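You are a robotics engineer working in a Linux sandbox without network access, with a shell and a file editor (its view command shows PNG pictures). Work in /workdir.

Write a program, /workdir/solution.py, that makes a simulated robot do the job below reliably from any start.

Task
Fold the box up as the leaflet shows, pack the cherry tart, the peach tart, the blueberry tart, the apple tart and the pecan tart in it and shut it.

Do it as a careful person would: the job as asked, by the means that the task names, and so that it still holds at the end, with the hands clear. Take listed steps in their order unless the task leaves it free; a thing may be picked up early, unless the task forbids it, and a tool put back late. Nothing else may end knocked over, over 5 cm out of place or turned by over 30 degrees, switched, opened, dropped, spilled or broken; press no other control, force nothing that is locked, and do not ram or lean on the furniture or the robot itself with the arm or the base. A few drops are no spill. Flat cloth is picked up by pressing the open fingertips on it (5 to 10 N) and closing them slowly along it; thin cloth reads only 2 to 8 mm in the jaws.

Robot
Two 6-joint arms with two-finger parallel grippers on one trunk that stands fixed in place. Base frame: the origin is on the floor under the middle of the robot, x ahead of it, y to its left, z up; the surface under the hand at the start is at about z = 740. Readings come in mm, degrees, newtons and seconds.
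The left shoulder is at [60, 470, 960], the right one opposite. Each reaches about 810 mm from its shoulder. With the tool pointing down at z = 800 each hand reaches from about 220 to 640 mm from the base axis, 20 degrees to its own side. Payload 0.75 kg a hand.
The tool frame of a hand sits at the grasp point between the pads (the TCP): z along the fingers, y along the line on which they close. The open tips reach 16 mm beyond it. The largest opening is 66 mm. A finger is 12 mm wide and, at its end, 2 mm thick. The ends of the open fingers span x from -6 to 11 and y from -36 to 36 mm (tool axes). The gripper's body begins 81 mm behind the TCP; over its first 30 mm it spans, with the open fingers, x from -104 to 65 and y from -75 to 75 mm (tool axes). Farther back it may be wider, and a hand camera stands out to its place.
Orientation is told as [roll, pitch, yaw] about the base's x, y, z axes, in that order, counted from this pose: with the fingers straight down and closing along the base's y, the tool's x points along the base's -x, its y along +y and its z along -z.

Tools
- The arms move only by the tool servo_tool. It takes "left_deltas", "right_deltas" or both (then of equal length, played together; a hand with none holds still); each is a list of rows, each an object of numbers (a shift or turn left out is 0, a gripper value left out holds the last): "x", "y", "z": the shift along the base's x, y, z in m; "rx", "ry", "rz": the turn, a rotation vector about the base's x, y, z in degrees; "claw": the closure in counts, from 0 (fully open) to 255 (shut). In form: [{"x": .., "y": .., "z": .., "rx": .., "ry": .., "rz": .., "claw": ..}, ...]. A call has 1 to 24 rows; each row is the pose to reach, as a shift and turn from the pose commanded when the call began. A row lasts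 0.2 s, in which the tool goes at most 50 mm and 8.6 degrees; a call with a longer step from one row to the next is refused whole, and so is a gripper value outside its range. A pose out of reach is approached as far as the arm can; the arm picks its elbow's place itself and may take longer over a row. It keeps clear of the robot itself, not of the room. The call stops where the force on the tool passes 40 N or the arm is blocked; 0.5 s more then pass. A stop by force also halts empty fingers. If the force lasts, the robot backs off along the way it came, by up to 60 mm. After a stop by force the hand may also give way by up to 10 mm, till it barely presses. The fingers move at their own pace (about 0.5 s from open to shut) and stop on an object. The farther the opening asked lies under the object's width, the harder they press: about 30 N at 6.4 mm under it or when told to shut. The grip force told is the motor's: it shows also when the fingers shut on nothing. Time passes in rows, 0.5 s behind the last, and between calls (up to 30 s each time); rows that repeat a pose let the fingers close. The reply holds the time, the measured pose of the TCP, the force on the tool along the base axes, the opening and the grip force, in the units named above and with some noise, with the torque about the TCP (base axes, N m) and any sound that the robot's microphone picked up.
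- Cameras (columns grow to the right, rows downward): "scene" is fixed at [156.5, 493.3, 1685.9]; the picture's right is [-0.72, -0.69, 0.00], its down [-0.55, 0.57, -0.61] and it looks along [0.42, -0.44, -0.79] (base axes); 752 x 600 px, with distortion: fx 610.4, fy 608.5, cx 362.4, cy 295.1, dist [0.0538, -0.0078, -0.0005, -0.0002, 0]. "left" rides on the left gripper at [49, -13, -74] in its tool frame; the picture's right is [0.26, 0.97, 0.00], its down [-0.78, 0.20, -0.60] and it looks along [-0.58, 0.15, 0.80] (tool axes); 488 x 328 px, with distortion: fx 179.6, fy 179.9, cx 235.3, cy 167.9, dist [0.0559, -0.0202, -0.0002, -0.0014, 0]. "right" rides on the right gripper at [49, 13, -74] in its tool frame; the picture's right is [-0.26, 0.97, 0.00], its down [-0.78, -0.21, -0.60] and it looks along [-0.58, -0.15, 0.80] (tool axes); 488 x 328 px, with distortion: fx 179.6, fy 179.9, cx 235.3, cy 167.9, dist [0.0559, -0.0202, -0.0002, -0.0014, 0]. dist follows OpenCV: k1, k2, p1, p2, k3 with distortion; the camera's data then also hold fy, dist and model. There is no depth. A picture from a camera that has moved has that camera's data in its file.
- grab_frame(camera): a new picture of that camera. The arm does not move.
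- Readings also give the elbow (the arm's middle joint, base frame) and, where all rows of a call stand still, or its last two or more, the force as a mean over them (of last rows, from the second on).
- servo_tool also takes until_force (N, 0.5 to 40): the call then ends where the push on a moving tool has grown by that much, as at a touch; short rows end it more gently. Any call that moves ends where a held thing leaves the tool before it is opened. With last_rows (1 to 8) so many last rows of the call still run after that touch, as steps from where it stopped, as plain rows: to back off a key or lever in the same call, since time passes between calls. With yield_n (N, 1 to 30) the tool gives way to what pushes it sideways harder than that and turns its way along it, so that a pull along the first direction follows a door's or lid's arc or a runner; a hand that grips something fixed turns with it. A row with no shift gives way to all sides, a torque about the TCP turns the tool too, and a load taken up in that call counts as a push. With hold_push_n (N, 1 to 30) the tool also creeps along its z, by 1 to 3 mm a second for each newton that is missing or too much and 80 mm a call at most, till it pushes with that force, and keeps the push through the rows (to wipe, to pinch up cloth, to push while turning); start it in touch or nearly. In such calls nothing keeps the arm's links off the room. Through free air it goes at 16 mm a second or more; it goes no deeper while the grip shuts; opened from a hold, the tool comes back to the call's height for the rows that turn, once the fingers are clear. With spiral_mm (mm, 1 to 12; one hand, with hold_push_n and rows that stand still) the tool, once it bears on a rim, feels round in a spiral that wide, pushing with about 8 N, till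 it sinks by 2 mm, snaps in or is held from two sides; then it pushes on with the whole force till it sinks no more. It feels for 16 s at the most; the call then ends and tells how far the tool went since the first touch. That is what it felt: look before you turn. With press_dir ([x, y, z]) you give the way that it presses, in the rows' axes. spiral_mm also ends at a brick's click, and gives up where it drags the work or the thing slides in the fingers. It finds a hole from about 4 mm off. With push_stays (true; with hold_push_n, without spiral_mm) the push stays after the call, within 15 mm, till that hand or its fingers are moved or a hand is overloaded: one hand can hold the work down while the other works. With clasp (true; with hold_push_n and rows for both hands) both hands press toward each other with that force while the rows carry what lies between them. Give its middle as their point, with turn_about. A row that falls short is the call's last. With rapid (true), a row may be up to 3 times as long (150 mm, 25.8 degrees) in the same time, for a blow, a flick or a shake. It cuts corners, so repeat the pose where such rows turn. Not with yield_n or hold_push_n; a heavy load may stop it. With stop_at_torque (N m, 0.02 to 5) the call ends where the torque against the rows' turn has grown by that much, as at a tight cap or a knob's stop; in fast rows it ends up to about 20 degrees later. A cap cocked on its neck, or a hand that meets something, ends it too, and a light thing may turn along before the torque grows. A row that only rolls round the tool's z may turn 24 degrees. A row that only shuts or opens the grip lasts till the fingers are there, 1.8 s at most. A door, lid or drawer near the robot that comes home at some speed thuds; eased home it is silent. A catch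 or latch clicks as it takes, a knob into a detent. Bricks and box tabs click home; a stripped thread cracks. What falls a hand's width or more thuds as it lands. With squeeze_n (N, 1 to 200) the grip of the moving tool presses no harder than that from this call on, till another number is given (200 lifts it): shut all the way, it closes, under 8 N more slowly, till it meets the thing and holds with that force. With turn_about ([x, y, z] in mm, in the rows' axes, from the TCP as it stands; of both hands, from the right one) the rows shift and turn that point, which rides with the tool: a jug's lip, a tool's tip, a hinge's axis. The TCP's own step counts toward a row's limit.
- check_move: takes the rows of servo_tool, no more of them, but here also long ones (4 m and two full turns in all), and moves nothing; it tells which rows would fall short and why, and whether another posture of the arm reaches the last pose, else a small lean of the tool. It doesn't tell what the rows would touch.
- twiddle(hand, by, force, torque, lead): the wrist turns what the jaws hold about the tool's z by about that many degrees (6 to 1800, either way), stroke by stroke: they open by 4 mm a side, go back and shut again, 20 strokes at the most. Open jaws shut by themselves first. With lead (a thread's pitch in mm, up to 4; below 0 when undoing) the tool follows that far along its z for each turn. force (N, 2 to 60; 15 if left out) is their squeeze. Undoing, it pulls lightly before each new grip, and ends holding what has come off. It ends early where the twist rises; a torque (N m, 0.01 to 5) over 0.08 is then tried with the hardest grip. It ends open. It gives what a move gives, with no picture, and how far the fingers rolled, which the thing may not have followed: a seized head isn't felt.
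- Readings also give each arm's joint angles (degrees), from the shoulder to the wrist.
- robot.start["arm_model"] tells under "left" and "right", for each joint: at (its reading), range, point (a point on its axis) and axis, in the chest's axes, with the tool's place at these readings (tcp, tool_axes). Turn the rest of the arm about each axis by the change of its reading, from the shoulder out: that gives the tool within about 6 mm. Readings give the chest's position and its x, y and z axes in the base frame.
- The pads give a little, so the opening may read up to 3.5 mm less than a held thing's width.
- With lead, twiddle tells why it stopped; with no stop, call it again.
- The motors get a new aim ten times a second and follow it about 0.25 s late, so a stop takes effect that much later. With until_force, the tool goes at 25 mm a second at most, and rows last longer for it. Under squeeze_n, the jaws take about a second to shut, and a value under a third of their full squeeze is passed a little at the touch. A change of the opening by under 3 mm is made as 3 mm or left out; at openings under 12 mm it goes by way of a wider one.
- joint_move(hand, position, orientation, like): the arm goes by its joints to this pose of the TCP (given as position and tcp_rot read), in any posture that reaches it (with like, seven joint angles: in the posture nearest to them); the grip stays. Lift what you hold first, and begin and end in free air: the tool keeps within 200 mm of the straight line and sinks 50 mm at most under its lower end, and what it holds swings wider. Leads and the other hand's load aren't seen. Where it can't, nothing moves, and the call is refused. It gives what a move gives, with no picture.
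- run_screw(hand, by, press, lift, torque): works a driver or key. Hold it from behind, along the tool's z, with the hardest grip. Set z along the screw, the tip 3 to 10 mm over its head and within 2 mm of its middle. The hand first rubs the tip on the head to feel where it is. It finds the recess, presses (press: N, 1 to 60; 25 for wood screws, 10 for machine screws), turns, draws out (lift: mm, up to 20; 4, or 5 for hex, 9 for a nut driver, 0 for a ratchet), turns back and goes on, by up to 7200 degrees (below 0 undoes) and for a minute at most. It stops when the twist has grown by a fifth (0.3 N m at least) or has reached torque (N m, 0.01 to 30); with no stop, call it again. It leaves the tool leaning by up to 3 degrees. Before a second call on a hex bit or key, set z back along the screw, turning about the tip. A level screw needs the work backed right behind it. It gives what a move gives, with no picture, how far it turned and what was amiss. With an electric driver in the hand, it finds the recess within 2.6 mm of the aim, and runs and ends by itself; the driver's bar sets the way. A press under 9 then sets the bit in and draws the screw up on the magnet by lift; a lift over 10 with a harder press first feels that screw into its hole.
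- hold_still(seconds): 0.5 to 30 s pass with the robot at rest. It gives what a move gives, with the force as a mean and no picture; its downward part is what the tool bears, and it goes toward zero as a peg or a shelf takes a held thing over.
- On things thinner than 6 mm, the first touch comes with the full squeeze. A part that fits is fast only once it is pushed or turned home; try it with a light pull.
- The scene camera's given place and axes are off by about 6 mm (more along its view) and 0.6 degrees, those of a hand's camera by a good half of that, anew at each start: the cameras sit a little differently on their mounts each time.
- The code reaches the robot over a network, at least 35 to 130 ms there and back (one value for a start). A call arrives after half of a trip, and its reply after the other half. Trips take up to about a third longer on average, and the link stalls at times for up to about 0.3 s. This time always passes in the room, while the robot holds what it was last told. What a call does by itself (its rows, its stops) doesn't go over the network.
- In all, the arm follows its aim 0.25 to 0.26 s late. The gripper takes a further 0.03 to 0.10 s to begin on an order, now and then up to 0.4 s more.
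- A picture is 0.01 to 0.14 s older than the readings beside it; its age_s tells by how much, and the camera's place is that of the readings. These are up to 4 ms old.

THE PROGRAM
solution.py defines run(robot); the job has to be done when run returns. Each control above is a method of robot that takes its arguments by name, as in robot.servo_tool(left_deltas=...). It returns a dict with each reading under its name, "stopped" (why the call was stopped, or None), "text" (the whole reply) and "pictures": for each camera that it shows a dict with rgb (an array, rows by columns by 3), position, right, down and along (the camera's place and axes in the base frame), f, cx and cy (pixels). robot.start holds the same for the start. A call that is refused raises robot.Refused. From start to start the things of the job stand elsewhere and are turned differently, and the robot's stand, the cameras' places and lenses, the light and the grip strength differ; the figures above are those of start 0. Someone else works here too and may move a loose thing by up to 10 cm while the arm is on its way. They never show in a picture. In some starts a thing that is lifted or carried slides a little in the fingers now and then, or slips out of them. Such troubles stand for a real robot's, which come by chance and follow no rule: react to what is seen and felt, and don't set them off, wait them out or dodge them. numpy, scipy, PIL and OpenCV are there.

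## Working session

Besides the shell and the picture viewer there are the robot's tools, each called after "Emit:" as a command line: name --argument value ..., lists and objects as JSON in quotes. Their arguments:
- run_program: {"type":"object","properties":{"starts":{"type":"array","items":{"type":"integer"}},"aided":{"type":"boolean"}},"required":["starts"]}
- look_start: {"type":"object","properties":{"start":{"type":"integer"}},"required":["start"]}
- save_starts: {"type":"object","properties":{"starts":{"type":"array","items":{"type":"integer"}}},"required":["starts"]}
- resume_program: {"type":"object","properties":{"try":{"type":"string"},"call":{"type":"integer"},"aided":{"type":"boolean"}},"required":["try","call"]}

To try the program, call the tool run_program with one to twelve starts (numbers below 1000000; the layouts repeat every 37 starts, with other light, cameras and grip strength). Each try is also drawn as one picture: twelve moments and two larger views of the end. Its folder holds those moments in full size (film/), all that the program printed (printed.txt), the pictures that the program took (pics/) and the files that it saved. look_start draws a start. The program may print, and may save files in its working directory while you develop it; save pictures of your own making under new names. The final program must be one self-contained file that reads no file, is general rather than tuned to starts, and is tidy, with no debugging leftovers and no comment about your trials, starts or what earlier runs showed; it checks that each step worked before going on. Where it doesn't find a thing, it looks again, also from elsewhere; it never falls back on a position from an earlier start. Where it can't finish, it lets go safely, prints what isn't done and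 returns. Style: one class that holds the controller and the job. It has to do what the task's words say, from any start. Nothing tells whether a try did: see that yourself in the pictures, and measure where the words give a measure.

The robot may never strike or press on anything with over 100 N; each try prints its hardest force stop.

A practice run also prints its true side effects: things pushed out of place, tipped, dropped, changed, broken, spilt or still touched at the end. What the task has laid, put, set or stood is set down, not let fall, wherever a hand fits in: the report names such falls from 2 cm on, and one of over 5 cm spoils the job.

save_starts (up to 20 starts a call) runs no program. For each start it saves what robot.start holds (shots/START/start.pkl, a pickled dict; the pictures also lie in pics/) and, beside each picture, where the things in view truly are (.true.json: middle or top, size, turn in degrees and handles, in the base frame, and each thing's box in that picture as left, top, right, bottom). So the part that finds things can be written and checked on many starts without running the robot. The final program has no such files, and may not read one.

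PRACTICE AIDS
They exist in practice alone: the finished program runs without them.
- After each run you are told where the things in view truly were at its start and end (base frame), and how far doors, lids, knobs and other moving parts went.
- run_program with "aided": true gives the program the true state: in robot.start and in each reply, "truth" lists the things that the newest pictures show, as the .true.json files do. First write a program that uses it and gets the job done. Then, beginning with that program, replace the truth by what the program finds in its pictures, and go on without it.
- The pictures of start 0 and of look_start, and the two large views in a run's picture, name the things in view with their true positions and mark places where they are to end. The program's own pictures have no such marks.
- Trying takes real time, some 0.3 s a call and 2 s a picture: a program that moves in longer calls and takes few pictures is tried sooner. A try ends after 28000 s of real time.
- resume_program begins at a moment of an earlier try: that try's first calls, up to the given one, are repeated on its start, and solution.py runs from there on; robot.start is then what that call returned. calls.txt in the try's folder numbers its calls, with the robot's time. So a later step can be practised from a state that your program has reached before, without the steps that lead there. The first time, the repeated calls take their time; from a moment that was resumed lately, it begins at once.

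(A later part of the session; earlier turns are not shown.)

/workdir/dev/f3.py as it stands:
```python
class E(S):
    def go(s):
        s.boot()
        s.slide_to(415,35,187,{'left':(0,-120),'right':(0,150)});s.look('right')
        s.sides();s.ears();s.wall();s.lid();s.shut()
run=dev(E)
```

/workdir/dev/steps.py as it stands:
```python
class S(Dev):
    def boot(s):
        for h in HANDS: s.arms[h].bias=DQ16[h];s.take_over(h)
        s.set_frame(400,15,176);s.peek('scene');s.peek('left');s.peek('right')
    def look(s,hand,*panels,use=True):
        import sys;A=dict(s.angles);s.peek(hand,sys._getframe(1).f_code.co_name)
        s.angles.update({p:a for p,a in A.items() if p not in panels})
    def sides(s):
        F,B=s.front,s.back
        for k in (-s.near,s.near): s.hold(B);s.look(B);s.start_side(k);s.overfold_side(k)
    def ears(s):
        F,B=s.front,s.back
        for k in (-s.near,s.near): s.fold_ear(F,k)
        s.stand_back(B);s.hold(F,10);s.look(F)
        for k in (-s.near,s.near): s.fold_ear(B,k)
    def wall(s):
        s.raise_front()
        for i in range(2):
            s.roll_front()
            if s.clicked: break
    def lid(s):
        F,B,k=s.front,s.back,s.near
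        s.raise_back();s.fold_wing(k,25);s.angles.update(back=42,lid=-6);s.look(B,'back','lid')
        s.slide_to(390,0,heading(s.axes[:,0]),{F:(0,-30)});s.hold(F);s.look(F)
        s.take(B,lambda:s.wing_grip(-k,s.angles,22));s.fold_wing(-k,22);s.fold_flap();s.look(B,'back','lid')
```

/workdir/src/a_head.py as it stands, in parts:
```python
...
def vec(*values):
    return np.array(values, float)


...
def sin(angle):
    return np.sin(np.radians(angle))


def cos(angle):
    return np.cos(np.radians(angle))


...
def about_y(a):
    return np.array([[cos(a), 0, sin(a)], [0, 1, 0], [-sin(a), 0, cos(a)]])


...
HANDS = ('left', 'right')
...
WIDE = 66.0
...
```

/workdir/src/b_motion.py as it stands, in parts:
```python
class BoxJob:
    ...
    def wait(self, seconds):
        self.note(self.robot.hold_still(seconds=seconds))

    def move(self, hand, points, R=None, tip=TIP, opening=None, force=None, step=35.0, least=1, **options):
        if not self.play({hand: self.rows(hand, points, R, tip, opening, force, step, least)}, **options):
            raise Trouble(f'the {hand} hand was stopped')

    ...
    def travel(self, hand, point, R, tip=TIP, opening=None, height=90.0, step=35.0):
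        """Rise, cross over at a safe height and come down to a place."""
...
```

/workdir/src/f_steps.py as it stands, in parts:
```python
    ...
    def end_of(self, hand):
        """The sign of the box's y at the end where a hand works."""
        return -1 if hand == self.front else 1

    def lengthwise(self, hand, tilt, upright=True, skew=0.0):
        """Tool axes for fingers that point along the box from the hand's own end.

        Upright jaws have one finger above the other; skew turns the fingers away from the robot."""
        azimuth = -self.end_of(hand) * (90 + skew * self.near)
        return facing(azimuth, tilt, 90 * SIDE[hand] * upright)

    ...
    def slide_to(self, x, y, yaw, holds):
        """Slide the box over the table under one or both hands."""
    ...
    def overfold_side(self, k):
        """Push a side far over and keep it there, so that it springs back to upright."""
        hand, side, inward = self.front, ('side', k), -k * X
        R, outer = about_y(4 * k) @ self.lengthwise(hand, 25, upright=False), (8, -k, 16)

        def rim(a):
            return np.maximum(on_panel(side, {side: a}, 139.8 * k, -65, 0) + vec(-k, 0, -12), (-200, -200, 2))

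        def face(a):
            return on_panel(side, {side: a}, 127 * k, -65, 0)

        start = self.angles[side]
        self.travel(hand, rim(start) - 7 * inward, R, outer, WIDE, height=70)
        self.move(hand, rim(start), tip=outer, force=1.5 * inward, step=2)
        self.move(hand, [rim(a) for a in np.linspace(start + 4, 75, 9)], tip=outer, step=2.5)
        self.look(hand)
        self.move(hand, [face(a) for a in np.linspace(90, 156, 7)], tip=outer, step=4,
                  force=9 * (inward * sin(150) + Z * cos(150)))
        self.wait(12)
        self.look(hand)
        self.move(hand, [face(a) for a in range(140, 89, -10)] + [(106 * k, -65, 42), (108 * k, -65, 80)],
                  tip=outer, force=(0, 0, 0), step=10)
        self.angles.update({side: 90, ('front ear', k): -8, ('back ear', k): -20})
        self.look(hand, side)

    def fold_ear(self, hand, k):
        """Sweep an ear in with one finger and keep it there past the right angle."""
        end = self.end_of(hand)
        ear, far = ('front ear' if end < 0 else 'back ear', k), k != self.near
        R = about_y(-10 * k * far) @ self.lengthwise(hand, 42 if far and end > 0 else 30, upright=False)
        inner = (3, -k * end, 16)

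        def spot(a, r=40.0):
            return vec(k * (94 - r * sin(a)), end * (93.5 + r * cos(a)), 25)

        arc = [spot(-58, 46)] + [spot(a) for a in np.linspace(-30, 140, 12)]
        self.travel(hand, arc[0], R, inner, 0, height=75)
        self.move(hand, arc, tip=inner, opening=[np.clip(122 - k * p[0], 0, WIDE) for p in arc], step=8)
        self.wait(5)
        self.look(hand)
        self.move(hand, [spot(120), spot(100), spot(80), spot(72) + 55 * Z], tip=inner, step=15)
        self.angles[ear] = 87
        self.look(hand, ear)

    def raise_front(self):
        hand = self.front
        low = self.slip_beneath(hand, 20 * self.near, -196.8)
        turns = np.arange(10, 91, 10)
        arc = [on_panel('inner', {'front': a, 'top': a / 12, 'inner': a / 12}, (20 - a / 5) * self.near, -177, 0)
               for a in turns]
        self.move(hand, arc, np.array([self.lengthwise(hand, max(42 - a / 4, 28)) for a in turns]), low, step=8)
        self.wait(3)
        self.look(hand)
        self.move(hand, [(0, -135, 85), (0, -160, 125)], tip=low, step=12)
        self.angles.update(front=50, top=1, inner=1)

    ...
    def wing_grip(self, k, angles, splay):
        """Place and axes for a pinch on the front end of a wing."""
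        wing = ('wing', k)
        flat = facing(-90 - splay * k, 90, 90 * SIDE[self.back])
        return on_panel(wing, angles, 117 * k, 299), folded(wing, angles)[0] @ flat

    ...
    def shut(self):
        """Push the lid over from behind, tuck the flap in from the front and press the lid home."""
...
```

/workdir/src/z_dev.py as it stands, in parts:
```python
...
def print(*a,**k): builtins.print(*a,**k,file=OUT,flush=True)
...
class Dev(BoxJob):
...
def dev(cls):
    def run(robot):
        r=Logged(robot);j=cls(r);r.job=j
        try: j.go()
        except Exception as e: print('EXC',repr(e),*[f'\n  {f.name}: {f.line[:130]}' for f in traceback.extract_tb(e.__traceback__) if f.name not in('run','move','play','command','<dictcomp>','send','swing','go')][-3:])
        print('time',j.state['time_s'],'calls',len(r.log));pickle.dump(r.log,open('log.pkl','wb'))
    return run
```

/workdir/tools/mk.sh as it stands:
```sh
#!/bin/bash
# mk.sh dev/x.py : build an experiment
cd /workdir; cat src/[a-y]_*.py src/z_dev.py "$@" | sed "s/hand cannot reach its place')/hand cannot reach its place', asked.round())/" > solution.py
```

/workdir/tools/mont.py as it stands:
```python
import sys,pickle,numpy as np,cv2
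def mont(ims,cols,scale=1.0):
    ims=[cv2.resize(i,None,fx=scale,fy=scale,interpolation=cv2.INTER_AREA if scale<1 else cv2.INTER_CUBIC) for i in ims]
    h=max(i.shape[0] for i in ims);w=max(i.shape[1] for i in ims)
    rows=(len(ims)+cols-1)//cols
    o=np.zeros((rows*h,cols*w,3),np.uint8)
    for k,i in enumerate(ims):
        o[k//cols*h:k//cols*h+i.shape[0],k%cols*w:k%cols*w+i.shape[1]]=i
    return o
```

```bash
cd /workdir; cat src/z_dev.py; cat tools/dry.py; cat tools/pv.py; cat dev/vis.py
```

```text
import builtins,pickle,traceback
np.set_printoptions(precision=1,suppress=True,linewidth=200)
OUT=open('out.txt','w')
def print(*a,**k): builtins.print(*a,**k,file=OUT,flush=True)
NAMES={'front':'front wall','top':'wall top','inner':'inner wall','back':'back wall','lid':'lid','flap':'lid flap'}
for s_,n_ in ((-1,'left'),(1,'right')):
    for k_,m_ in (('side','side'),('front ear','front ear'),('back ear','back ear'),('wing','lid wing')): NAMES[k_,s_]=n_+' '+m_
SHORT={k:(k if isinstance(k,str) else {'side':'S','front ear':'FE','back ear':'BE','wing':'W'}[k[0]]+'-+'[k[1]>0]) for k in NAMES}
class Logged:
    def __init__(s,r): s.r=r;s.start=r.start;s.Refused=r.Refused;s.log=[];s.job=None
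    def __getattr__(s,name):
        f=getattr(s.r,name)
        def call(**k):
            r=f(**k);j=s.job
            s.log.append(dict(kind='pic' if name=='grab_frame' else name,r={a:v for a,v in (j.state if name=='grab_frame' else r).items() if a not in('pictures','truth')},pics=r.get('pictures',{}),truth=r.get('truth'),
                arms={h:dict(vars(a)) for h,a in j.arms.items()},frame=(j.origin,j.axes),angles=dict(j.angles)))
            if name!='check_move':
                for l in r.get('text','').split('\n'):
                    if 'sound' in l or 'click' in l or 'out of reach' in l or 'thud' in l: print(f'   !{len(s.log)}',l[:160])
                if r.get('stopped'): print(f'   !{len(s.log)}',r['stopped'][:100])
            return r
        return call
DQ16={'left':vec(.05,.07,-.29,-.05,.7,5.51),'right':vec(.25,.41,-.74,-.65,.05,7.14)}
def true_frame(truth):
    T={t['name'][4:]:t for t in truth or []};A=[];B=[]
    if '' in T: A.append((0,0));B.append(T['']['centre'][:2])
    for n,p in {'left side':(-91.5,0),'right side':(91.5,0),'front wall':(0,-96.5),'back wall':(0,96.5)}.items():
        if n in T: A.append(p);B.append(T[n]['pivot'][:2])
    if len(A)<2: return (*B[0],T['']['yaw']) if '' in T else None
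    A=np.array(A,float);B=np.array(B);a=A-A.mean(0);c=B-B.mean(0)
    yaw=heading(((a*c).sum(),(a[:,0]*c[:,1]-a[:,1]*c[:,0]).sum()));return (*(B.mean(0)-about_z(yaw)[:2,:2]@A.mean(0)),yaw)
def true_angles(truth):
    T={t['name'][4:]:t for t in truth or []};return {k:T[n]['now'] for k,n in NAMES.items() if n in T}
class Dev(BoxJob):
    def peek(s,cam='scene',tag='',use=True):
        r=s.robot.grab_frame(camera=cam);f=true_frame(r.get('truth'));A=true_angles(r.get('truth'));o=''
        if f: o='(%.1f %.1f %.1f)'%(*s.to_box(vec(f[0],f[1],0))[:2],wrap(f[2]-heading(s.axes[:,0])))
        if f and use: s.set_frame(*f)
        if use: s.angles.update(A)
        tl=[t['tilt'] for t in r.get('truth') or [] if t['name']=='box' and t['tilt']]
        print(f'[{len(s.robot.log)} {cam[0]} {tag}]',o,*(['tilt',*tl] if tl else []),' '.join(f'{SHORT[k]}={a:.0f}' for k,a in A.items() if abs(a)>.7));return r
    def show(s,h,tip=TIP,tag=''):
        print(f'#{len(s.robot.log)} {h[0]} {tag} goal',s.aimed(h,tip),'err',s.place(h,tip)-s.aimed(h,tip),'F',np.round(vec(*s.state[h+'_force'])@s.axes).astype(int),'op',s.state[h+'_opening'])
def dev(cls):
    def run(robot):
        r=Logged(robot);j=cls(r);r.job=j
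        try: j.go()
        except Exception as e: print('EXC',repr(e),*[f'\n  {f.name}: {f.line[:130]}' for f in traceback.extract_tb(e.__traceback__) if f.name not in('run','move','play','command','<dictcomp>','send','swing','go')][-3:])
        print('time',j.state['time_s'],'calls',len(r.log));pickle.dump(r.log,open('log.pkl','wb'))
    return run
"dry run of solution.py on an ideal robot: reach, row limits, clearances"
import sys,pickle,os,numpy as np
src=open('/workdir/solution.py').read();st=int(sys.argv[1]) if len(sys.argv)>1 else 16
start=pickle.load(open(f'/workdir/shots/{st}/start.pkl','rb'))
os.makedirs('/tmp/dry',exist_ok=True);os.chdir('/tmp/dry');G={};exec(compile(src,'solution.py','exec'),G);globals().update({k:v for k,v in G.items() if k not in('print','run')})
from scipy.spatial import cKDTree
def boxpts(lo,hi,d=12):
    ax=[np.linspace(a,b,max(2,int((b-a)/d)+2)) for a,b in zip(lo,hi)];P=np.stack(np.meshgrid(*ax),-1).reshape(-1,3)
    return P[((P==lo)|(P==hi)).any(1)]
def handpts(h,op):
    P=[boxpts((-32,-75,-115),(32,75,-78)),boxpts((-25,-25,-200),(25,25,-115)),boxpts((-112,-25,-125),(-60,25,-80)),boxpts((-60,-15,-140),(-25,15,-110)),boxpts((38,-12-13*SIDE[h],-95),(65,12-13*SIDE[h],-72))]
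    for s in (-1,1):
        for t in np.linspace(0,1,14):
            for x in (-2-16*t,3,8+20*t):
                for y in (0,2+26*t): P.append([[x,s*(op/2+y),16-75*t]])
    return np.vstack(P)
class Mock:
    Refused=RuntimeError
    def __init__(s):
        s.start=start;s.q={h:np.delete(vec(*start[h+'_joint angles']),2) for h in HANDS};s.c={h:forward(h,s.q[h]-slack(h,s.q[h])[0]) for h in HANDS};s.op={h:66 for h in HANDS};s.t=0;s.n=0
    def rep(s):
        r=dict(stopped=None,text='',time_s=round(s.t,1),pictures={},truth=[])
        for h in HANDS:
            q=s.q[h];p,R=forward(h,q)
            r.update({h+'_joint angles':list(np.insert(q,2,0)),h+'_position':list(p),h+'_tcp_rot':list(Rotation.from_matrix(R@DOWN).as_euler('xyz',degrees=True)),h+'_force':[0,0,0],h+'_opening':s.op[h],h+'_grasp_force':0})
        return r
    def chk(s):
        W={};m=lambda k,v:s.worst.__setitem__(k,min(s.worst.get(k,999),round(v)))
        for h in HANDS:
            qa=inverse(h,*s.c[h],s.q[h]);sag,f=slack(h,qa);q=np.clip(s.q[h],qa+sag-f,qa+sag+f);s.q[h]=q
            p,R,P,_=chain(h,q);R=R@about_z(-SIDE[h]*6);loc=handpts(h,s.op[h]);w=loc@R.T+p;W[h]=np.vstack([w,np.linspace(P[2],P[3],20)])
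            m('z'+h[0],w[loc[:,2]<-50,2].min()-740);m('m'+h[0],min((qa-JOINT_MIN).min(),(JOINT_MAX-qa).min()));m('w'+h[0],abs(qa[4]));m('beam'+h[0],np.maximum(w[:,0]-165,w[:,2]-875).min())
        m('gap',cKDTree(W['left']).query(W['right'])[0].min())
    def done(s):
        lim=dict(z=5,m=2,w=6,b=5,g=25);w={k:v for k,v in s.worst.items() if v<lim[k[0]]}
        if w and w!=getattr(s,'pw',0):
            import traceback;fr=[f for f in traceback.extract_stack() if f.filename=='solution.py' and f.name not in('call','send','play','move','swing','travel','<genexpr>','anchor','run')]
            print(s.n,w,fr[-1].name,':',src.split('\n')[fr[-1].lineno-1].strip()[:90])
        s.pw=w;return s.rep()
    def joint_move(s,hand,position,orientation,like=None):
        s.n+=1;s.worst={};s.c[hand]=(vec(*position),Rotation.from_euler('xyz',orientation,degrees=True).as_matrix()@DOWN);s.q[hand]=np.delete(vec(*like),2);s.chk();s.t+=1;return s.done()
    def servo_tool(s,left_deltas=None,right_deltas=None,**kw):
        s.n+=1;s.worst={};c0=dict(s.c);D={h:d for h,d in (('left',left_deltas),('right',right_deltas)) if d}
        for i in range(len(list(D.values())[0])):
            for h,d in D.items():
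                g=lambda *k:vec(*[d[i].get(x,0) for x in k]);new=(c0[h][0]+1000*g('x','y','z'),turn(g('rx','ry','rz'))@c0[h][1])
                if np.linalg.norm(new[0]-s.c[h][0])>50 or np.linalg.norm(rotvec(new[1]@s.c[h][1].T))>8.6: print(s.n,'ROW TOO LONG',h,i)
                s.c[h]=new
                if 'claw' in d[i]: s.op[h]=66*(1-d[i]['claw']/255)
            s.chk();s.t+=.2
        s.t+=.6;return s.done()
    def hold_still(s,seconds): s.n+=1;s.t+=seconds;return s.rep()
    def grab_frame(s,camera): s.n+=1;return dict(pictures={},truth=[],text='')
m=Mock();G['run'](m);print('calls',m.n,'time',round(m.t))
if os.path.exists('out.txt'):
    t=open('out.txt').read()
    if 'EXC' in t: print(t[t.index('EXC'):])
import sys,glob,cv2,pickle,os;sys.path.insert(0,'tools')
from mont import mont
# usage: pv.py n1 n2 ... [r=run] [s=scale] [c=cols] [crop=x,y,w,h]
a=sys.argv[1:];kw=dict(x.split('=') for x in a if '=' in x);a=[x for x in a if '=' not in x]
run=sorted(glob.glob('runs/'+kw.get('r','')+'*'))[-1]
if os.path.exists('v/a.png'): os.remove('v/a.png')
L=pickle.load(open(run+'/log.pkl','rb'));ims=[]
if not a: a=[str(i+1) for i,e in enumerate(L) if e['pics'] and kw.get('cam','') in list(e['pics'])[0]]
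for n in a:
    (k,c),=L[int(n)-1]['pics'].items();im=c['rgb'][:,:,::-1].copy()
    if k=='scene':
        if 'crop' in kw: x,y,w,h=map(int,kw['crop'].split(','));im=im[y:y+h,x:x+w]
        im=cv2.resize(im,None,fx=328/im.shape[0],fy=328/im.shape[0],interpolation=cv2.INTER_CUBIC if im.shape[0]<328 else cv2.INTER_AREA)
    else: im=cv2.rotate(im,cv2.ROTATE_180)
    cv2.putText(im,n,(5,20),0,.6,(0,0,255),2);ims.append(im)
cv2.imwrite('v/a.png',mont(ims,int(kw.get('c',3)),float(kw.get('s',1))))
def mirror(p): return [(-x,y) for x,y in p[::-1]]
HALF=[(0,-196.8),(33.7,-196.8),(34.5,-199.8),(67,-199.8),(67.8,-196.8),(86,-196.8),(89.2,-151.5),(89.2,-145.5),(92.9,-145.5),(92.9,-96),(95.3,-94.2),(95.3,-152.2),(128.4,-152.2),(138,-133.2),(138,-94.2),(139.8,-94.2),(139.8,94.2),(138,94.2),(138,129.9),(128.2,149.6),(95,149.6),(95,94.2),(92,96),(92,146),(88,146),(88,152),(99,157.5),(110,168),(120,181),(127.5,196),(127.5,306.5),(88,320.7),(88,327.7),(82.6,327.7),(70.8,368.5),(0,368.5)]
OUTLINE=np.array(HALF[1:-1]+mirror(HALF[1:-1]))
SLOT=[(32,-91.2),(32,-86.9),(68.8,-86.9),(68.8,-91.2)]
def project(c,P,pose=None):
    pos,M=pose if pose is not None else campose(c)
    d=(P-pos)@M;z=np.maximum(d[...,2],1e-3);x=d[...,0]/z;y=d[...,1]/z
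    k1,k2,p1,p2,k3=c['dist'];r2=np.minimum(x*x+y*y,3.2);g=1+k1*r2+k2*r2*r2+k3*r2**3
    return np.stack([c['f']*(x*g+2*p1*x*y+p2*(r2+2*x*x))+c['cx'],c['fy']*(y*g+p1*(r2+2*y*y)+2*p2*x*y)+c['cy']],-1)
def campose(c):
    M=np.array([c['right'],c['down'],c['along']],float).T;u,_,vt=np.linalg.svd(M)
    return np.array(c['position'],float),u@vt
def samples(polys,step,trim=1.0):
    P=[];N=[]
    for poly in polys:
        poly=np.array(poly,float)
        for a,b in zip(poly,np.roll(poly,-1,0)):
            L=np.linalg.norm(b-a)
            if L<4: continue
            t=(b-a)/L;n=max(1,int((L-2*trim)/step))
            for s in trim+(np.arange(n)+.5)*(L-2*trim)/n: P.append(a+t*s);N.append((t[1],-t[0]))
    return np.array(P),np.array(N)
FP,FN=samples([OUTLINE,SLOT,mirror(SLOT)],4)
def bil(img,uv): 
    sh=uv.shape[:-1];uv=uv.reshape(sh[0],-1,2).astype(np.float32)
    return cv2.remap(img,uv[...,0],uv[...,1],cv2.INTER_LINEAR,borderMode=cv2.BORDER_REPLICATE).reshape(sh+img.shape[2:])
def fit_flat(c,cen,yaw,pose=None,ranges=(30,20,12,8,5,3,2,2),prior=(15,5)):
    "camera pose from the flat blank"
    rgb=c['rgb'].astype(np.float32);H,W=rgb.shape[:2]
    g=cv2.GaussianBlur(rgb[...,2],(0,0),0.7);hi=np.percentile(g,92)
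    dark=cv2.morphologyEx((rgb.max(2)<hi*.33).astype(np.uint8),cv2.MORPH_OPEN,np.ones((7,7)));dark=cv2.dilate(dark,np.ones((5,5))).astype(np.float32)
    Rb=rz(yaw);P=np.c_[FP,np.zeros(len(FP))]@Rb.T+V(cen[0],cen[1],742.8);N=np.c_[FN,np.zeros(len(FP))]@Rb.T;T=np.cross([0,0,1],N)
    p0,M0=pose if pose is not None else campose(c);x=np.zeros(6);piv=p0+M0[:,2]*100
    def mk(x): R=rv(x[3:]);return piv+R@(p0-piv)+x[:3],R@M0
    for rg in ranges:
        ps=mk(x);uv=project(c,P,ps);t=project(c,P+T,ps)-uv;t/=np.linalg.norm(t,axis=1)[:,None]+1e-9
        n=np.c_[t[:,1],-t[:,0]];n*=np.sign(np.sum(n*(project(c,P+N,ps)-uv),1))[:,None]
        ok=((P-ps[0])@ps[1][:,2]>20)&(uv[:,0]>3)&(uv[:,0]<W-4)&(uv[:,1]>3)&(uv[:,1]<H-4)
        s=np.arange(-rg-1,rg+1.01,.5);Q=uv[:,None]+n[:,None]*s[None,:,None];pr=bil(g,Q);dk=bil(dark,Q)
        d=(pr[:,:-4]-pr[:,4:])*(dk[:,2:-2]<.01)*(pr[:,:-4]>hi*.6);sc=d*np.exp(-.5*(s[2:-2]/(rg*1.2))**2)
        k=np.clip(sc.argmax(1),1,d.shape[1]-2);i=np.arange(len(k));a,b,e=d[i,k-1],d[i,k],d[i,k+1]
        off=s[2:-2][k]+.5*np.clip(.5*(a-e)/np.minimum(a-2*b+e,-1e-3),-1,1);ok&=b>hi*.13
        tg=uv+n*off[:,None];w0=ok*1.0
        for it in range(3):
            f=lambda x:np.sum((project(c,P,mk(x))-tg)*n,1)
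            r=f(x);J=np.array([(f(x+np.eye(6)[j]*.01)-r)/.01 for j in range(6)]).T
            sg=max(.5,rg/4);w=w0/(1+(r/sg)**2)/sg**2/4;Pr=np.diag([1/prior[0]**2]*3+[1/prior[1]**2]*3)
            A=J.T@(J*w[:,None])+Pr;x=x-np.linalg.solve(A,J.T@(w*r)+Pr@x)
    r=f(x);return mk(x),dict(n=int((ok&(abs(r)<1)).sum()),rms=float(np.sqrt(np.mean(r[ok]**2))) if ok.any() else 9,sd=np.sqrt(np.diag(np.linalg.inv(A))),r=r,ok=ok,uv=project(c,P,mk(x)))
MOUNT={'left':(V(48.7,-12.8,-74),rv([-31.17,-23.97,72.47])),'right':(V(48.7,12.8,-74),rv([-25.70,-33.37,100.81]))}
def rays(c,uv,pose=None):
    pos,M=pose if pose is not None else campose(c)
    K=np.array([[c['f'],0,c['cx']],[0,c['fy'],c['cy']],[0,0,1.]])
    xy=cv2.undistortPointsIter(np.asarray(uv,float).reshape(-1,1,2),K,np.array(c['dist'],float),None,None,(3,30,1e-9)).reshape(-1,2)
    return pos,np.c_[xy,np.ones(len(xy))]@M.T
```

```bash
cd /workdir; ls runs | tail -5; cat shots/16/pics/000_scene.true.json | head -120; ls shots/16/pics
```

```text
032_start16
033_start16
034_start16
035_start16
036_start16
{"time_s": 0.0, "things": [{"name": "box", "centre": [349.0, 18.0, 741.0], "size": [183.0, 193.0, 3.0], "yaw": 176.0, "tilt": 0, "foot_top_z": [740.0, 743.0], "box": [344, 290, 446, 378]}, {"name": "cherry tart", "centre": [596.0, -591.0, 760.0], "size": [52.0, 52.0, 20.0], "yaw": 21.0, "tilt": 0, "foot_top_z": [750.0, 770.0], "box": [351, 134, 370, 150]}, {"name": "box inside", "top": [349.0, 17.0, 743.0], "size": [156.0, 156.0], "yaw": 176.0}, {"name": "peach tart", "centre": [568.0, -506.0, 760.0], "size": [52.0, 52.0, 20.0], "yaw": 61.0, "tilt": 0, "foot_top_z": [750.0, 770.0], "box": [353, 154, 372, 172]}, {"name": "blueberry tart", "centre": [531.0, -424.0, 760.0], "size": [52.0, 52.0, 20.0], "yaw": 101.0, "tilt": 0,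 "foot_top_z": [750.0, 770.0], "box": [358, 175, 378, 193]}, {"name": "apple tart", "centre": [508.0, 412.0, 760.0], "size": [52.0, 52.0, 20.0], "yaw": 141.0, "tilt": 0, "foot_top_z": [750.0, 770.0], "box": [253, 457, 282, 487]}, {"name": "pecan tart", "centre": [471.0, 499.0, 760.0], "size": [52.0, 52.0, 20.0], "yaw": -179.0, "tilt": 0, "foot_top_z": [750.0, 770.0], "box": [255, 506, 285, 537]}, {"name": "box front wall", "centre": [357.0, 139.0, 741.0], "moves": "turns", "axis": [1.0, -0.07, 0.0], "pivot": [355.0, 115.0, 741.0], "now": -0.0, "shut_open": [90.0, 0.0], "box": [336, 354, 428, 397]}, {"name": "box wall top", "centre": [359.0, 166.0, 741.0], "moves": "turns", "axis": [1.0, -0.07, 0.0], "pivot": [359.0, 163.0, 741.0], "now": -0.0, "shut_open": [90.0, 0.0], "box": [337, 373, 420, 398]}, {"name": "box inner wall", "centre": [361.0, 193.0, 741.0], "handles": [[362.0, 209.0, 741.0]], "moves": "turns", "axis": [1.0, -0.07, 0.0], "pivot": [359.0, 169.0, 741.0], "now": 0.0, "shut_open": [90.0, 0.0], "box": [331, 375, 419, 418]}, {"name": "box right front ear", "centre": [242.0, 149.0, 741.0], "handles": [[248.0, 171.0, 741.0]], "moves": "turns", "axis": [1.0, -0.07, 0.0], "pivot": [239.0, 119.0, 741.0], "now": -0.0, "shut_open": [90.0, 0.0], "box": [422, 376, 450, 405]}, {"name": "box right side", "centre": [233.0, 26.0, 741.0], "moves": "turns", "axis": [0.07, 1.0, 0.0], "pivot": [257.0, 25.0, 741.0], "now": 0.0, "shut_open": [90.0, 0.0], "box": [428, 324, 463, 383]}, {"name": "box left front ear", "centre": [472.0, 133.0, 741.0], "handles": [[464.0, 156.0, 741.0]], "moves": "turns", "axis": [1.0, -0.07, 0.0], "pivot": [471.0, 103.0, 741.0], "now": -0.0, "shut_open": [90.0, 0.0], "box": [318, 348, 344, 375]}, {"name": "box left side", "centre": [464.0, 10.0, 741.0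], "moves": "turns", "axis": [-0.07, -1.0, 0.0], "pivot": [440.0, 12.0, 741.0], "now": 0.0, "shut_open": [90.0, 0.0], "box": [324, 286, 372, 354]}, {"name": "box back wall", "centre": [340.0, -102.0, 741.0], "moves": "turns", "axis": [-1.0, 0.07, 0.0], "pivot": [342.0, -78.0, 741.0], "now": -0.0, "shut_open": [90.0, 0.0], "box": [373, 276, 450, 308]}, {"name": "box lid flap", "centre": [325.0, -328.0, 741.0], "handles": [[324.0, -340.0, 741.0]], "moves": "turns", "axis": [-1.0, 0.07, 0.0], "pivot": [326.0, -308.0, 741.0], "now": 0.0, "shut_open": [90.0, 0.0], "box": [450, 224, 469, 239]}]}000_left.json
000_left.png
000_left.true.json
000_right.json
000_right.png
000_right.true.json
000_scene.json
000_scene.png
000_scene.true.json
```

```bash
cd /workdir; cat > tools/dr.sh <<'E'
#!/bin/bash
# dr.sh start dev/x.py ... : dry-run an experiment, leave the real build in solution.py
cd /workdir; s=$1; shift; tools/mk.sh "$@"; cp solution.py /tmp/real.py
sed -i 's/if self.angles\[ear\] > 3.3:/if True:/' solution.py; python3 tools/dry.py $s; cp /tmp/real.py solution.py
E
chmod +x tools/dr.sh; sed -i 's/s.slide_to(390,0/s.slide_to(370,0/' dev/steps.py; tools/dr.sh 16 dev/steps.py dev/f3.py
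```

```text
75 {'zr': 3} let_up : self.move(hand, here + Z, force=(0, 0, 0), least=3)
147 {'zr': 3} let_up : self.move(hand, here + Z, force=(0, 0, 0), least=3)
235 {'zr': 3} let_up : self.move(hand, here + Z, force=(0, 0, 0), least=3)
calls 292 time 478
EXC Trouble('the right hand cannot reach its place', array([  16.,   15.,  114.,   63.,   39., -176.])) 
  lid: s.take(B,lambda:s.wing_grip(-k,s.angles,22));s.fold_wing(-k,22);s.fold_flap();s.look(B,'back','lid') 
  fold_wing: self.follow(hand, [self.wing_grip(k, {**self.angles, wing: a}, splay) for a in range(10, 151, 10)], step=12) 
  follow: self.move(hand, [pose[0] for pose in poses], np.array([pose[1] for pose in poses]), GRASP, **how)
time 477.8 calls 292
```

View /workdir/start0/pics/000_scene.png

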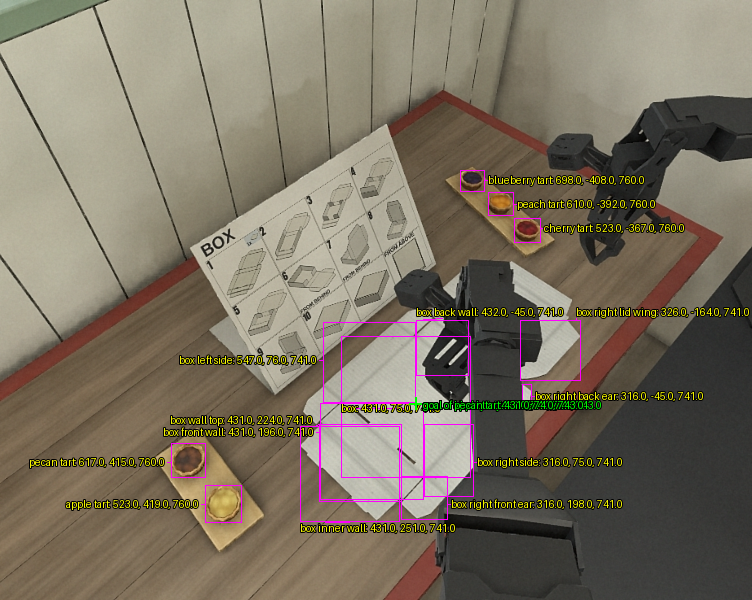

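```bash
cd /workdir; sed -i 's/flat = facing(-90 - splay \* k, 90, 90 \* SIDE\[self.back\])/flat = facing(-90 - splay * k, 90, 90 * SIDE[self.back] * k * self.near)/' src/f_steps.py; tools/dr.sh 16 dev/steps.py dev/f3.py
```

```text
75 {'zr': 3} let_up : self.move(hand, here + Z, force=(0, 0, 0), least=3)
147 {'zr': 3} let_up : self.move(hand, here + Z, force=(0, 0, 0), least=3)
235 {'zr': 3} let_up : self.move(hand, here + Z, force=(0, 0, 0), least=3)
calls 355 time 584
```

Emit:
run_program --starts '[16]' --aided true

```text
start 16: the program ran to its end; ended at 257 s after 146 calls; force stops 1, the hardest at 40 N; side effects: tart box is still touched; tart box right front ear is still touched; picture: runs/037_start16/film.png
truly, at the start (base frame, mm): box middle [349.0, 18.0, 741.0], turned 176.0 degrees; cherry tart middle [596.0, -591.0, 760.0], turned 21.0 degrees; box inside top [349.0, 17.0, 743.0], turned 176.0 degrees; peach tart middle [568.0, -506.0, 760.0], turned 61.0 degrees; blueberry tart middle [531.0, -424.0, 760.0], turned 101.0 degrees; apple tart middle [508.0, 412.0, 760.0], turned 141.0 degrees; pecan tart middle [471.0, 499.0, 760.0], turned -179.0 degrees; box front wall middle [357.0, 139.0, 741.0], turned to -0.0 degrees (shut 90.0, open 0.0); box wall top middle [359.0, 166.0, 741.0], turned to -0.0 degrees (shut 90.0, open 0.0); box inner wall middle [361.0, 193.0, 741.0], turned to 0.0 degrees (shut 90.0, open 0.0); box right front ear middle [242.0, 149.0, 741.0], turned to -0.0 degrees (shut 90.0, open 0.0); box right side middle [233.0, 26.0, 741.0], turned to 0.0 degrees (shut 90.0, open 0.0); box left front ear middle [472.0, 133.0, 741.0], turned to -0.0 degrees (shut 90.0, open 0.0); box left side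 middle [464.0, 10.0, 741.0], turned to 0.0 degrees (shut 90.0, open 0.0); box back wall middle [340.0, -102.0, 741.0], turned to -0.0 degrees (shut 90.0, open 0.0); box lid flap middle [325.0, -328.0, 741.0], turned to 0.0 degrees (shut 90.0, open 0.0)
truly, at the end (base frame, mm): box middle [419.0, 20.0, 744.0], turned -176.0 degrees; cherry tart middle [596.0, -591.0, 760.0], turned 21.0 degrees; box inside top [419.0, 18.0, 746.0], turned -176.0 degrees; peach tart middle [568.0, -506.0, 760.0], turned 61.0 degrees; blueberry tart middle [531.0, -424.0, 760.0], turned 101.0 degrees; apple tart middle [508.0, 412.0, 760.0], turned 141.0 degrees; pecan tart middle [471.0, 499.0, 760.0], turned -179.0 degrees; box back wall middle [426.0, -101.0, 742.0], turned to 1.5 degrees (shut 90.0, open 0.0); box right side middle [336.0, 14.0, 767.0], turned to 110.7 degrees (shut 90.0, open 0.0); box left side middle [508.0, 25.0, 768.0], turned to 95.7 degrees (shut 90.0, open 0.0); box front wall middle [411.0, 140.0, 744.0], turned to -7.4 degrees (shut 90.0, open 0.0); box wall top middle [410.0, 167.0, 742.0], turned to 4.1 degrees (shut 90.0, open 0.0); box right back ear middle [326.0, -100.0, 770.0], turned to -41.4 degrees (shut 90.0, open 0.0); box inner wall middle [408.0, 194.0, 742.0], turned to 2.0 degrees (shut 90.0, open 0.0); box left back ear middle [533.0, -87.0, 767.0], turned to -43.1 degrees (shut 90.0, open 0.0); box lid middle [434.0, -216.0, 742.0], turned to -0.0 degrees (shut 90.0, open 0.0)
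truly, parts that move: box front wall turns from 90 (shut) to 0 (open) degrees: -0 at the start, -7.4 to 0.6 on the way, -7.4 at the end; box wall top turns from 90 (shut) to 0 (open) degrees: -0 at the start, -0 to 4.2 on the way, 4.1 at the end; box inner wall turns from 90 (shut) to 0 (open) degrees: 0 at the start, 0 to 2.1 on the way, 2 at the end; box right front ear turns from 90 (shut) to 0 (open) degrees: -0 at the start, -70 to 57.2 on the way, 21.6 at the end; box right side turns from 90 (shut) to 0 (open) degrees: 0 at the start, 0 to 159.2 on the way, 110.7 at the end; box left front ear turns from 90 (shut) to 0 (open) degrees: -0 at the start, -76.8 to 50.6 on the way, -1.1 at the end; box left side turns from 90 (shut) to 0 (open) degrees: 0 at the start, 0 to 160.3 on the way, 95.7 at the end; box back wall turns from 90 (shut) to 0 (open) degrees: -0 at the start, -0 to 1.5 on the way, 1.5 at the end
```

```bash
cd /workdir; cat $(ls -d runs/*|tail -1)/out.txt
```

```text
[1 s ] (51.5 0.2 0.0) 
[2 l ] (0.0 0.0 0.0) 
[3 r ] (0.0 0.0 0.0) 
[19 r go] (6.3 -0.4 -3.7) 
[25 r sides] (0.1 0.1 0.1) 
[41 l lift_ear] (0.4 0.8 -0.3) 
[58 l lift_ear] (-0.2 0.6 -0.5) FE-=11
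[72 l start_side] (0.0 0.0 0.0) S-=17 FE-=10
[79 l overfold_side] (1.8 -0.5 0.8) S-=73 FE-=10
[82 l overfold_side] (3.0 -0.8 1.2) inner=1 S-=160 FE-=-77 BE-=-77
[84 l overfold_side] (0.4 -0.0 0.2) inner=1 S-=96 FE-=-43 BE-=-43 BE+=1
[92 r sides] (0.5 1.0 0.0) inner=1 S-=96 FE-=-43 BE-=-43 BE+=1
[108 l lift_ear] (0.5 1.2 0.3) inner=1 S-=96 BE-=-43 FE+=4 BE+=1
[122 l start_side] (-0.4 1.8 0.9) inner=1 S-=96 BE-=-43 S+=16 FE+=11 BE+=1
[129 l overfold_side] (-0.8 0.3 -0.3) inner=1 S-=96 BE-=-43 S+=76 FE+=12 BE+=1
[132 l overfold_side] (-3.9 1.4 -1.8) inner=1 S-=95 BE-=-43 S+=159 FE+=-70 BE+=-73
[134 l overfold_side] (-0.2 0.0 -0.2) inner=1 S-=95 BE-=-43 S+=95 FE+=-40 BE+=-41
[140 l fold_ear] (1.0 0.3 0.4) S-=132 FE-=-4 BE-=-43 S+=95
[142 l fold_ear] (1.3 -0.9 0.4) S-=96 FE-=-1 BE-=-43 S+=95
   !146 stopped in row 5 (left hand): the force on the tool passed its limit at 40 N (the readings are from 
EXC Trouble('the left hand was stopped') 
  ears: for k in (-s.near,s.near): s.fold_ear(F,k) 
  fold_ear: self.move(hand, arc, tip=inner, opening=[np.clip(122 - k * p[0], 0, WIDE) for p in arc], step=8)
time 256.5 calls 146
```

```bash
cd /workdir; python3 tools/pv.py 82 84 132 134 140 142; cat tools/lg.py; python3 tools/lg.py 134 146
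```

```text
import sys,glob,pickle,re
exec(open('dev/kin.py').read())
a=sys.argv[1:];kw=dict(x.split('=') for x in a if '=' in x);a=[int(x) for x in a if '=' not in x]
L=pickle.load(open(sorted(glob.glob('runs/'+kw.get('r','')+'*'))[-1]+'/log.pkl','rb'))
for n in range(a[0],a[1]+1):
    e=L[n-1];r=e['r']
    if e['kind']=='pic': continue
    print(n,*[f"{h[0]} {V(*r[h+'_position'])} F{V(*r[h+'_force'])}" for h in HANDS],(r['stopped'] or '')[:60])
135 l [530.4 159.5 831.3] F[-3.8  2.1  1.6] r [414.  -26.8 757.3] F[ 1.7 -1.4 18.9] 
136 l [534.  165.4 785.1] F[0.7 3.5 4.5] r [414.  -26.9 757.3] F[ 1.8 -1.5 18.6] 
137 l [503.4 175.9 787.4] F[10.4  3.7 -2.3] r [413.8 -26.8 757.9] F[-1.4 -6.2 22.9] 
138 l [501.  106.7 787. ] F[-4.4  5.1  1.8] r [413.2 -27.3 757.6] F[ 0.6 -2.3 18.1] 
139 l [501.3 105.6 787.4] F[-2.7  3.9  3.6] r [413.2 -27.2 757.5] F[-0.6 -3.5 19.7] 
141 l [479.7 147.  839.5] F[-1.5  0.4 -3.4] r [412.4 -26.6 757.5] F[ 0.4 -3.6 19.3] 
143 l [265.4 142.  829.7] F[ 4.2 -3.7 -3.1] r [412.4 -26.5 757.5] F[ 1.  -3.  19.1] 
144 l [263.6 144.7 780. ] F[-0.1  1.6  1.7] r [412.4 -26.5 757.5] F[ 1.2 -2.2 18.5] 
145 l [296.9 156.8 778.6] F[-12.7  16.8  11.6] r [412.9 -26.7 758.5] F[-2.1 -7.1 25. ] 
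146 l [305.3 147.9 778.8] F[-0.4  1.2  6.3] r [424.5 -35.1 759.2] F[ 1.9 -0.3  0.9] stopped in row 5 (left hand): the force on the tool passed i
```

View /workdir/v/a.png

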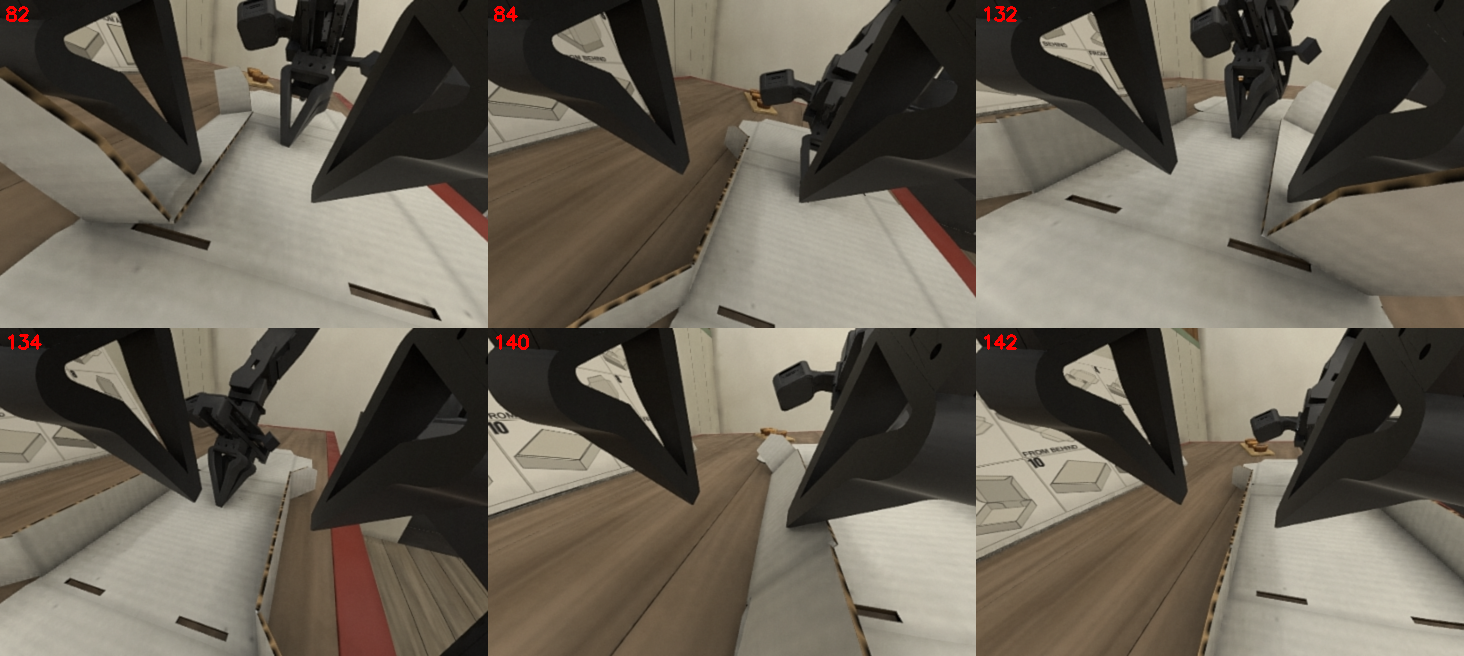

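```bash
cd /workdir
cat > tools/rs.py <<'E'
"rs.py run n : write dev/state.py with the controller's state at picture call n (numbered as in out.txt)"
import sys,glob,pickle,base64,zlib,re
run=sorted(glob.glob('runs/'+sys.argv[1]+'*'))[-1];L=pickle.load(open(run+'/log.pkl','rb'));n=int(sys.argv[2]);e=L[n-1];assert e['kind']=='pic'
total=len([l for l in open(run+'/calls.txt') if re.match(r'\s*\d',l)])
import numpy as np
def plain(o):
    if isinstance(o,np.ndarray): return ('A',o.tolist())
    if isinstance(o,dict): return {k:plain(v) for k,v in o.items()}
    if isinstance(o,(tuple,list)): return ('T',[plain(v) for v in o])
    return o.item() if isinstance(o,np.generic) else o
S=plain(dict(arms=e['arms'],frame=e['frame'],angles=e['angles'],r={k:v for k,v in e['r'].items() if k.startswith(('left','right','time','stopped'))},extra=e.get('extra',{})))
open('dev/state.py','w').write('STATE='+repr(S)+'\n');print(run.split('/')[-1],'call',total-len(L)+n)
E
cat >> src/z_dev.py <<'E'
def unplain(o):
    if isinstance(o,dict): return {k:unplain(v) for k,v in o.items()}
    if isinstance(o,tuple): return np.array(o[1]) if o[0]=='A' else tuple(unplain(v) for v in o[1])
    return o
def restore(s):
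    S=unplain(STATE);s.origin,s.axes=S['frame'];s.angles=S['angles'];s.state={**S['r'],'text':''};vars(s).update(S['extra'])
    for h in HANDS: vars(s.arms[h]).update(S['arms'][h])
Dev.restore=restore
E
sed -i "s/frame=(j.origin,j.axes),angles=dict(j.angles)))/frame=(j.origin,j.axes),angles=dict(j.angles),extra={k:getattr(j,k) for k in ('front','back','near','clicked')}))/" src/z_dev.py
head -3 runs/037_start16/calls.txt; python3 tools/rs.py 037 79
python3 - <<'E'
import re
s=open('/workdir/src/f_steps.py').read()
a=s.index('    def fold_ear(');b=s.index('    def raise_front(')
s=s[:a]+'''    def fold_ear(self, hand, k):
        """Sweep an ear in with one finger and keep it there past the right angle."""
        end = self.end_of(hand)
        ear, outer = ('front ear' if end < 0 else 'back ear', k), (3, k * end, 16)
        R = self.lengthwise(hand, 42 if k != self.near and end > 0 else 32, upright=False)

        def spot(a, r=40.0):
            return vec(k * (94 - r * sin(a)), end * (93.5 + r * cos(a)), 16)

        turns = np.linspace(-30, 140, 12)
        self.travel(hand, spot(-55, 44), about_y(2 * k) @ R, outer, WIDE, height=70)
        self.move(hand, [spot(a) for a in turns], np.array([about_y(k * min(2, 12 - a / 6)) @ R for a in turns]),
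                  outer, np.interp(turns, (30, 90), (WIDE, 30)), step=8)
        self.wait(5)
        self.look(hand)
        self.move(hand, [spot(120), spot(100), spot(80), spot(72) + 60 * Z], tip=outer, step=15)
        self.angles[ear] = 87
        self.look(hand, ear)

'''+s[b:]
s=s.replace("np.linspace(90, 156, 7)","np.linspace(90, 145, 7)")
open('/workdir/src/f_steps.py','w').write(s)
E
cat > dev/f3.py <<'E'
class E(S):
    def go(s):
        s.boot()
        s.slide_to(415,35,187,{'left':(0,-120),'right':(0,150)});s.look('right')
        s.sides();s.ears();s.wall();s.lid();s.shut()
run=dev(E)
E
tools/dr.sh 16 dev/steps.py dev/f3.py
```

```text
1 0.1 s grab_frame
2 0.2 s grab_frame
3 0.3 s grab_frame
037_start16 call 79
75 {'zr': 3} let_up : self.move(hand, here + Z, force=(0, 0, 0), least=3)
147 {'zr': 3} let_up : self.move(hand, here + Z, force=(0, 0, 0), least=3)
235 {'zr': 3} let_up : self.move(hand, here + Z, force=(0, 0, 0), least=3)
calls 355 time 582
```

Emit:
run_program --starts '[16]' --aided true

```text
start 16: the program ran to its end; ended at 458 s after 277 calls; force stops 0; side effects: tart box is still touched; tart box front is still touched; picture: runs/038_start16/film.png
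truly, at the start (base frame, mm): box middle [349.0, 18.0, 741.0], turned 176.0 degrees; cherry tart middle [596.0, -591.0, 760.0], turned 21.0 degrees; box inside top [349.0, 17.0, 743.0], turned 176.0 degrees; peach tart middle [568.0, -506.0, 760.0], turned 61.0 degrees; blueberry tart middle [531.0, -424.0, 760.0], turned 101.0 degrees; apple tart middle [508.0, 412.0, 760.0], turned 141.0 degrees; pecan tart middle [471.0, 499.0, 760.0], turned -179.0 degrees; box front wall middle [357.0, 139.0, 741.0], turned to -0.0 degrees (shut 90.0, open 0.0); box wall top middle [359.0, 166.0, 741.0], turned to -0.0 degrees (shut 90.0, open 0.0); box inner wall middle [361.0, 193.0, 741.0], turned to 0.0 degrees (shut 90.0, open 0.0); box right front ear middle [242.0, 149.0, 741.0], turned to -0.0 degrees (shut 90.0, open 0.0); box right side middle [233.0, 26.0, 741.0], turned to 0.0 degrees (shut 90.0, open 0.0); box left front ear middle [472.0, 133.0, 741.0], turned to -0.0 degrees (shut 90.0, open 0.0); box left side middle [464.0, 10.0, 741.0], turned to 0.0 degrees (shut 90.0, open 0.0); box back wall middle [340.0, -102.0, 741.0], turned to -0.0 degrees (shut 90.0, open 0.0); box lid flap middle [325.0, -328.0, 741.0], turned to 0.0 degrees (shut 90.0, open 0.0)
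truly, at the end (base frame, mm): box middle [408.0, 10.0, 742.0], turned -177.0 degrees; cherry tart middle [596.0, -591.0, 760.0], turned 21.0 degrees; box inside top [408.0, 8.0, 743.0], turned -177.0 degrees; peach tart middle [568.0, -506.0, 760.0], turned 61.0 degrees; blueberry tart middle [531.0, -424.0, 760.0], turned 101.0 degrees; apple tart middle [508.0, 412.0, 760.0], turned 141.0 degrees; pecan tart middle [471.0, 499.0, 760.0], turned -179.0 degrees; box inner wall middle [402.0, 112.0, 801.0], turned to 33.3 degrees (shut 90.0, open 0.0); box wall top middle [400.0, 133.0, 784.0], turned to 57.0 degrees (shut 90.0, open 0.0); box front wall middle [401.0, 120.0, 761.0], turned to 54.1 degrees (shut 90.0, open 0.0); box left front ear middle [465.0, 107.0, 766.0], turned to 88.1 degrees (shut 90.0, open 0.0); box back wall middle [415.0, -111.0, 741.0], turned to 0.1 degrees (shut 90.0, open 0.0); box right back ear middle [349.0, -88.0, 766.0], turned to 88.4 degrees (shut 90.0, open 0.0); box left back ear middle [479.0, -82.0, 766.0], turned to 85.2 degrees (shut 90.0, open 0.0); box right side middle [317.0, 4.0, 766.0], turned to 89.8 degrees (shut 90.0, open 0.0); box left side middle [500.0, 15.0, 766.0], turned to 89.3 degrees (shut 90.0, open 0.0)
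truly, parts that move: box front wall turns from 90 (shut) to 0 (open) degrees: -0 at the start, -0 to 90.6 on the way, 54.1 at the end; box wall top turns from 90 (shut) to 0 (open) degrees: -0 at the start, -0 to 97.8 on the way, 57 at the end; box inner wall turns from 90 (shut) to 0 (open) degrees: 0 at the start, 0 to 59.9 on the way, 33.3 at the end; box right front ear turns from 90 (shut) to 0 (open) degrees: -0 at the start, -47.3 to 148.8 on the way, 87.3 at the end; box right side turns from 90 (shut) to 0 (open) degrees: 0 at the start, 0 to 151.1 on the way, 89.8 at the end; box left front ear turns from 90 (shut) to 0 (open) degrees: -0 at the start, -40.7 to 151.5 on the way, 88.1 at the end; box left side turns from 90 (shut) to 0 (open) degrees: 0 at the start, 0 to 149.6 on the way, 89.3 at the end; box back wall turns from 90 (shut) to 0 (open) degrees: -0 at the start, -0 to 2.8 on the way, 0.1 at the end
```

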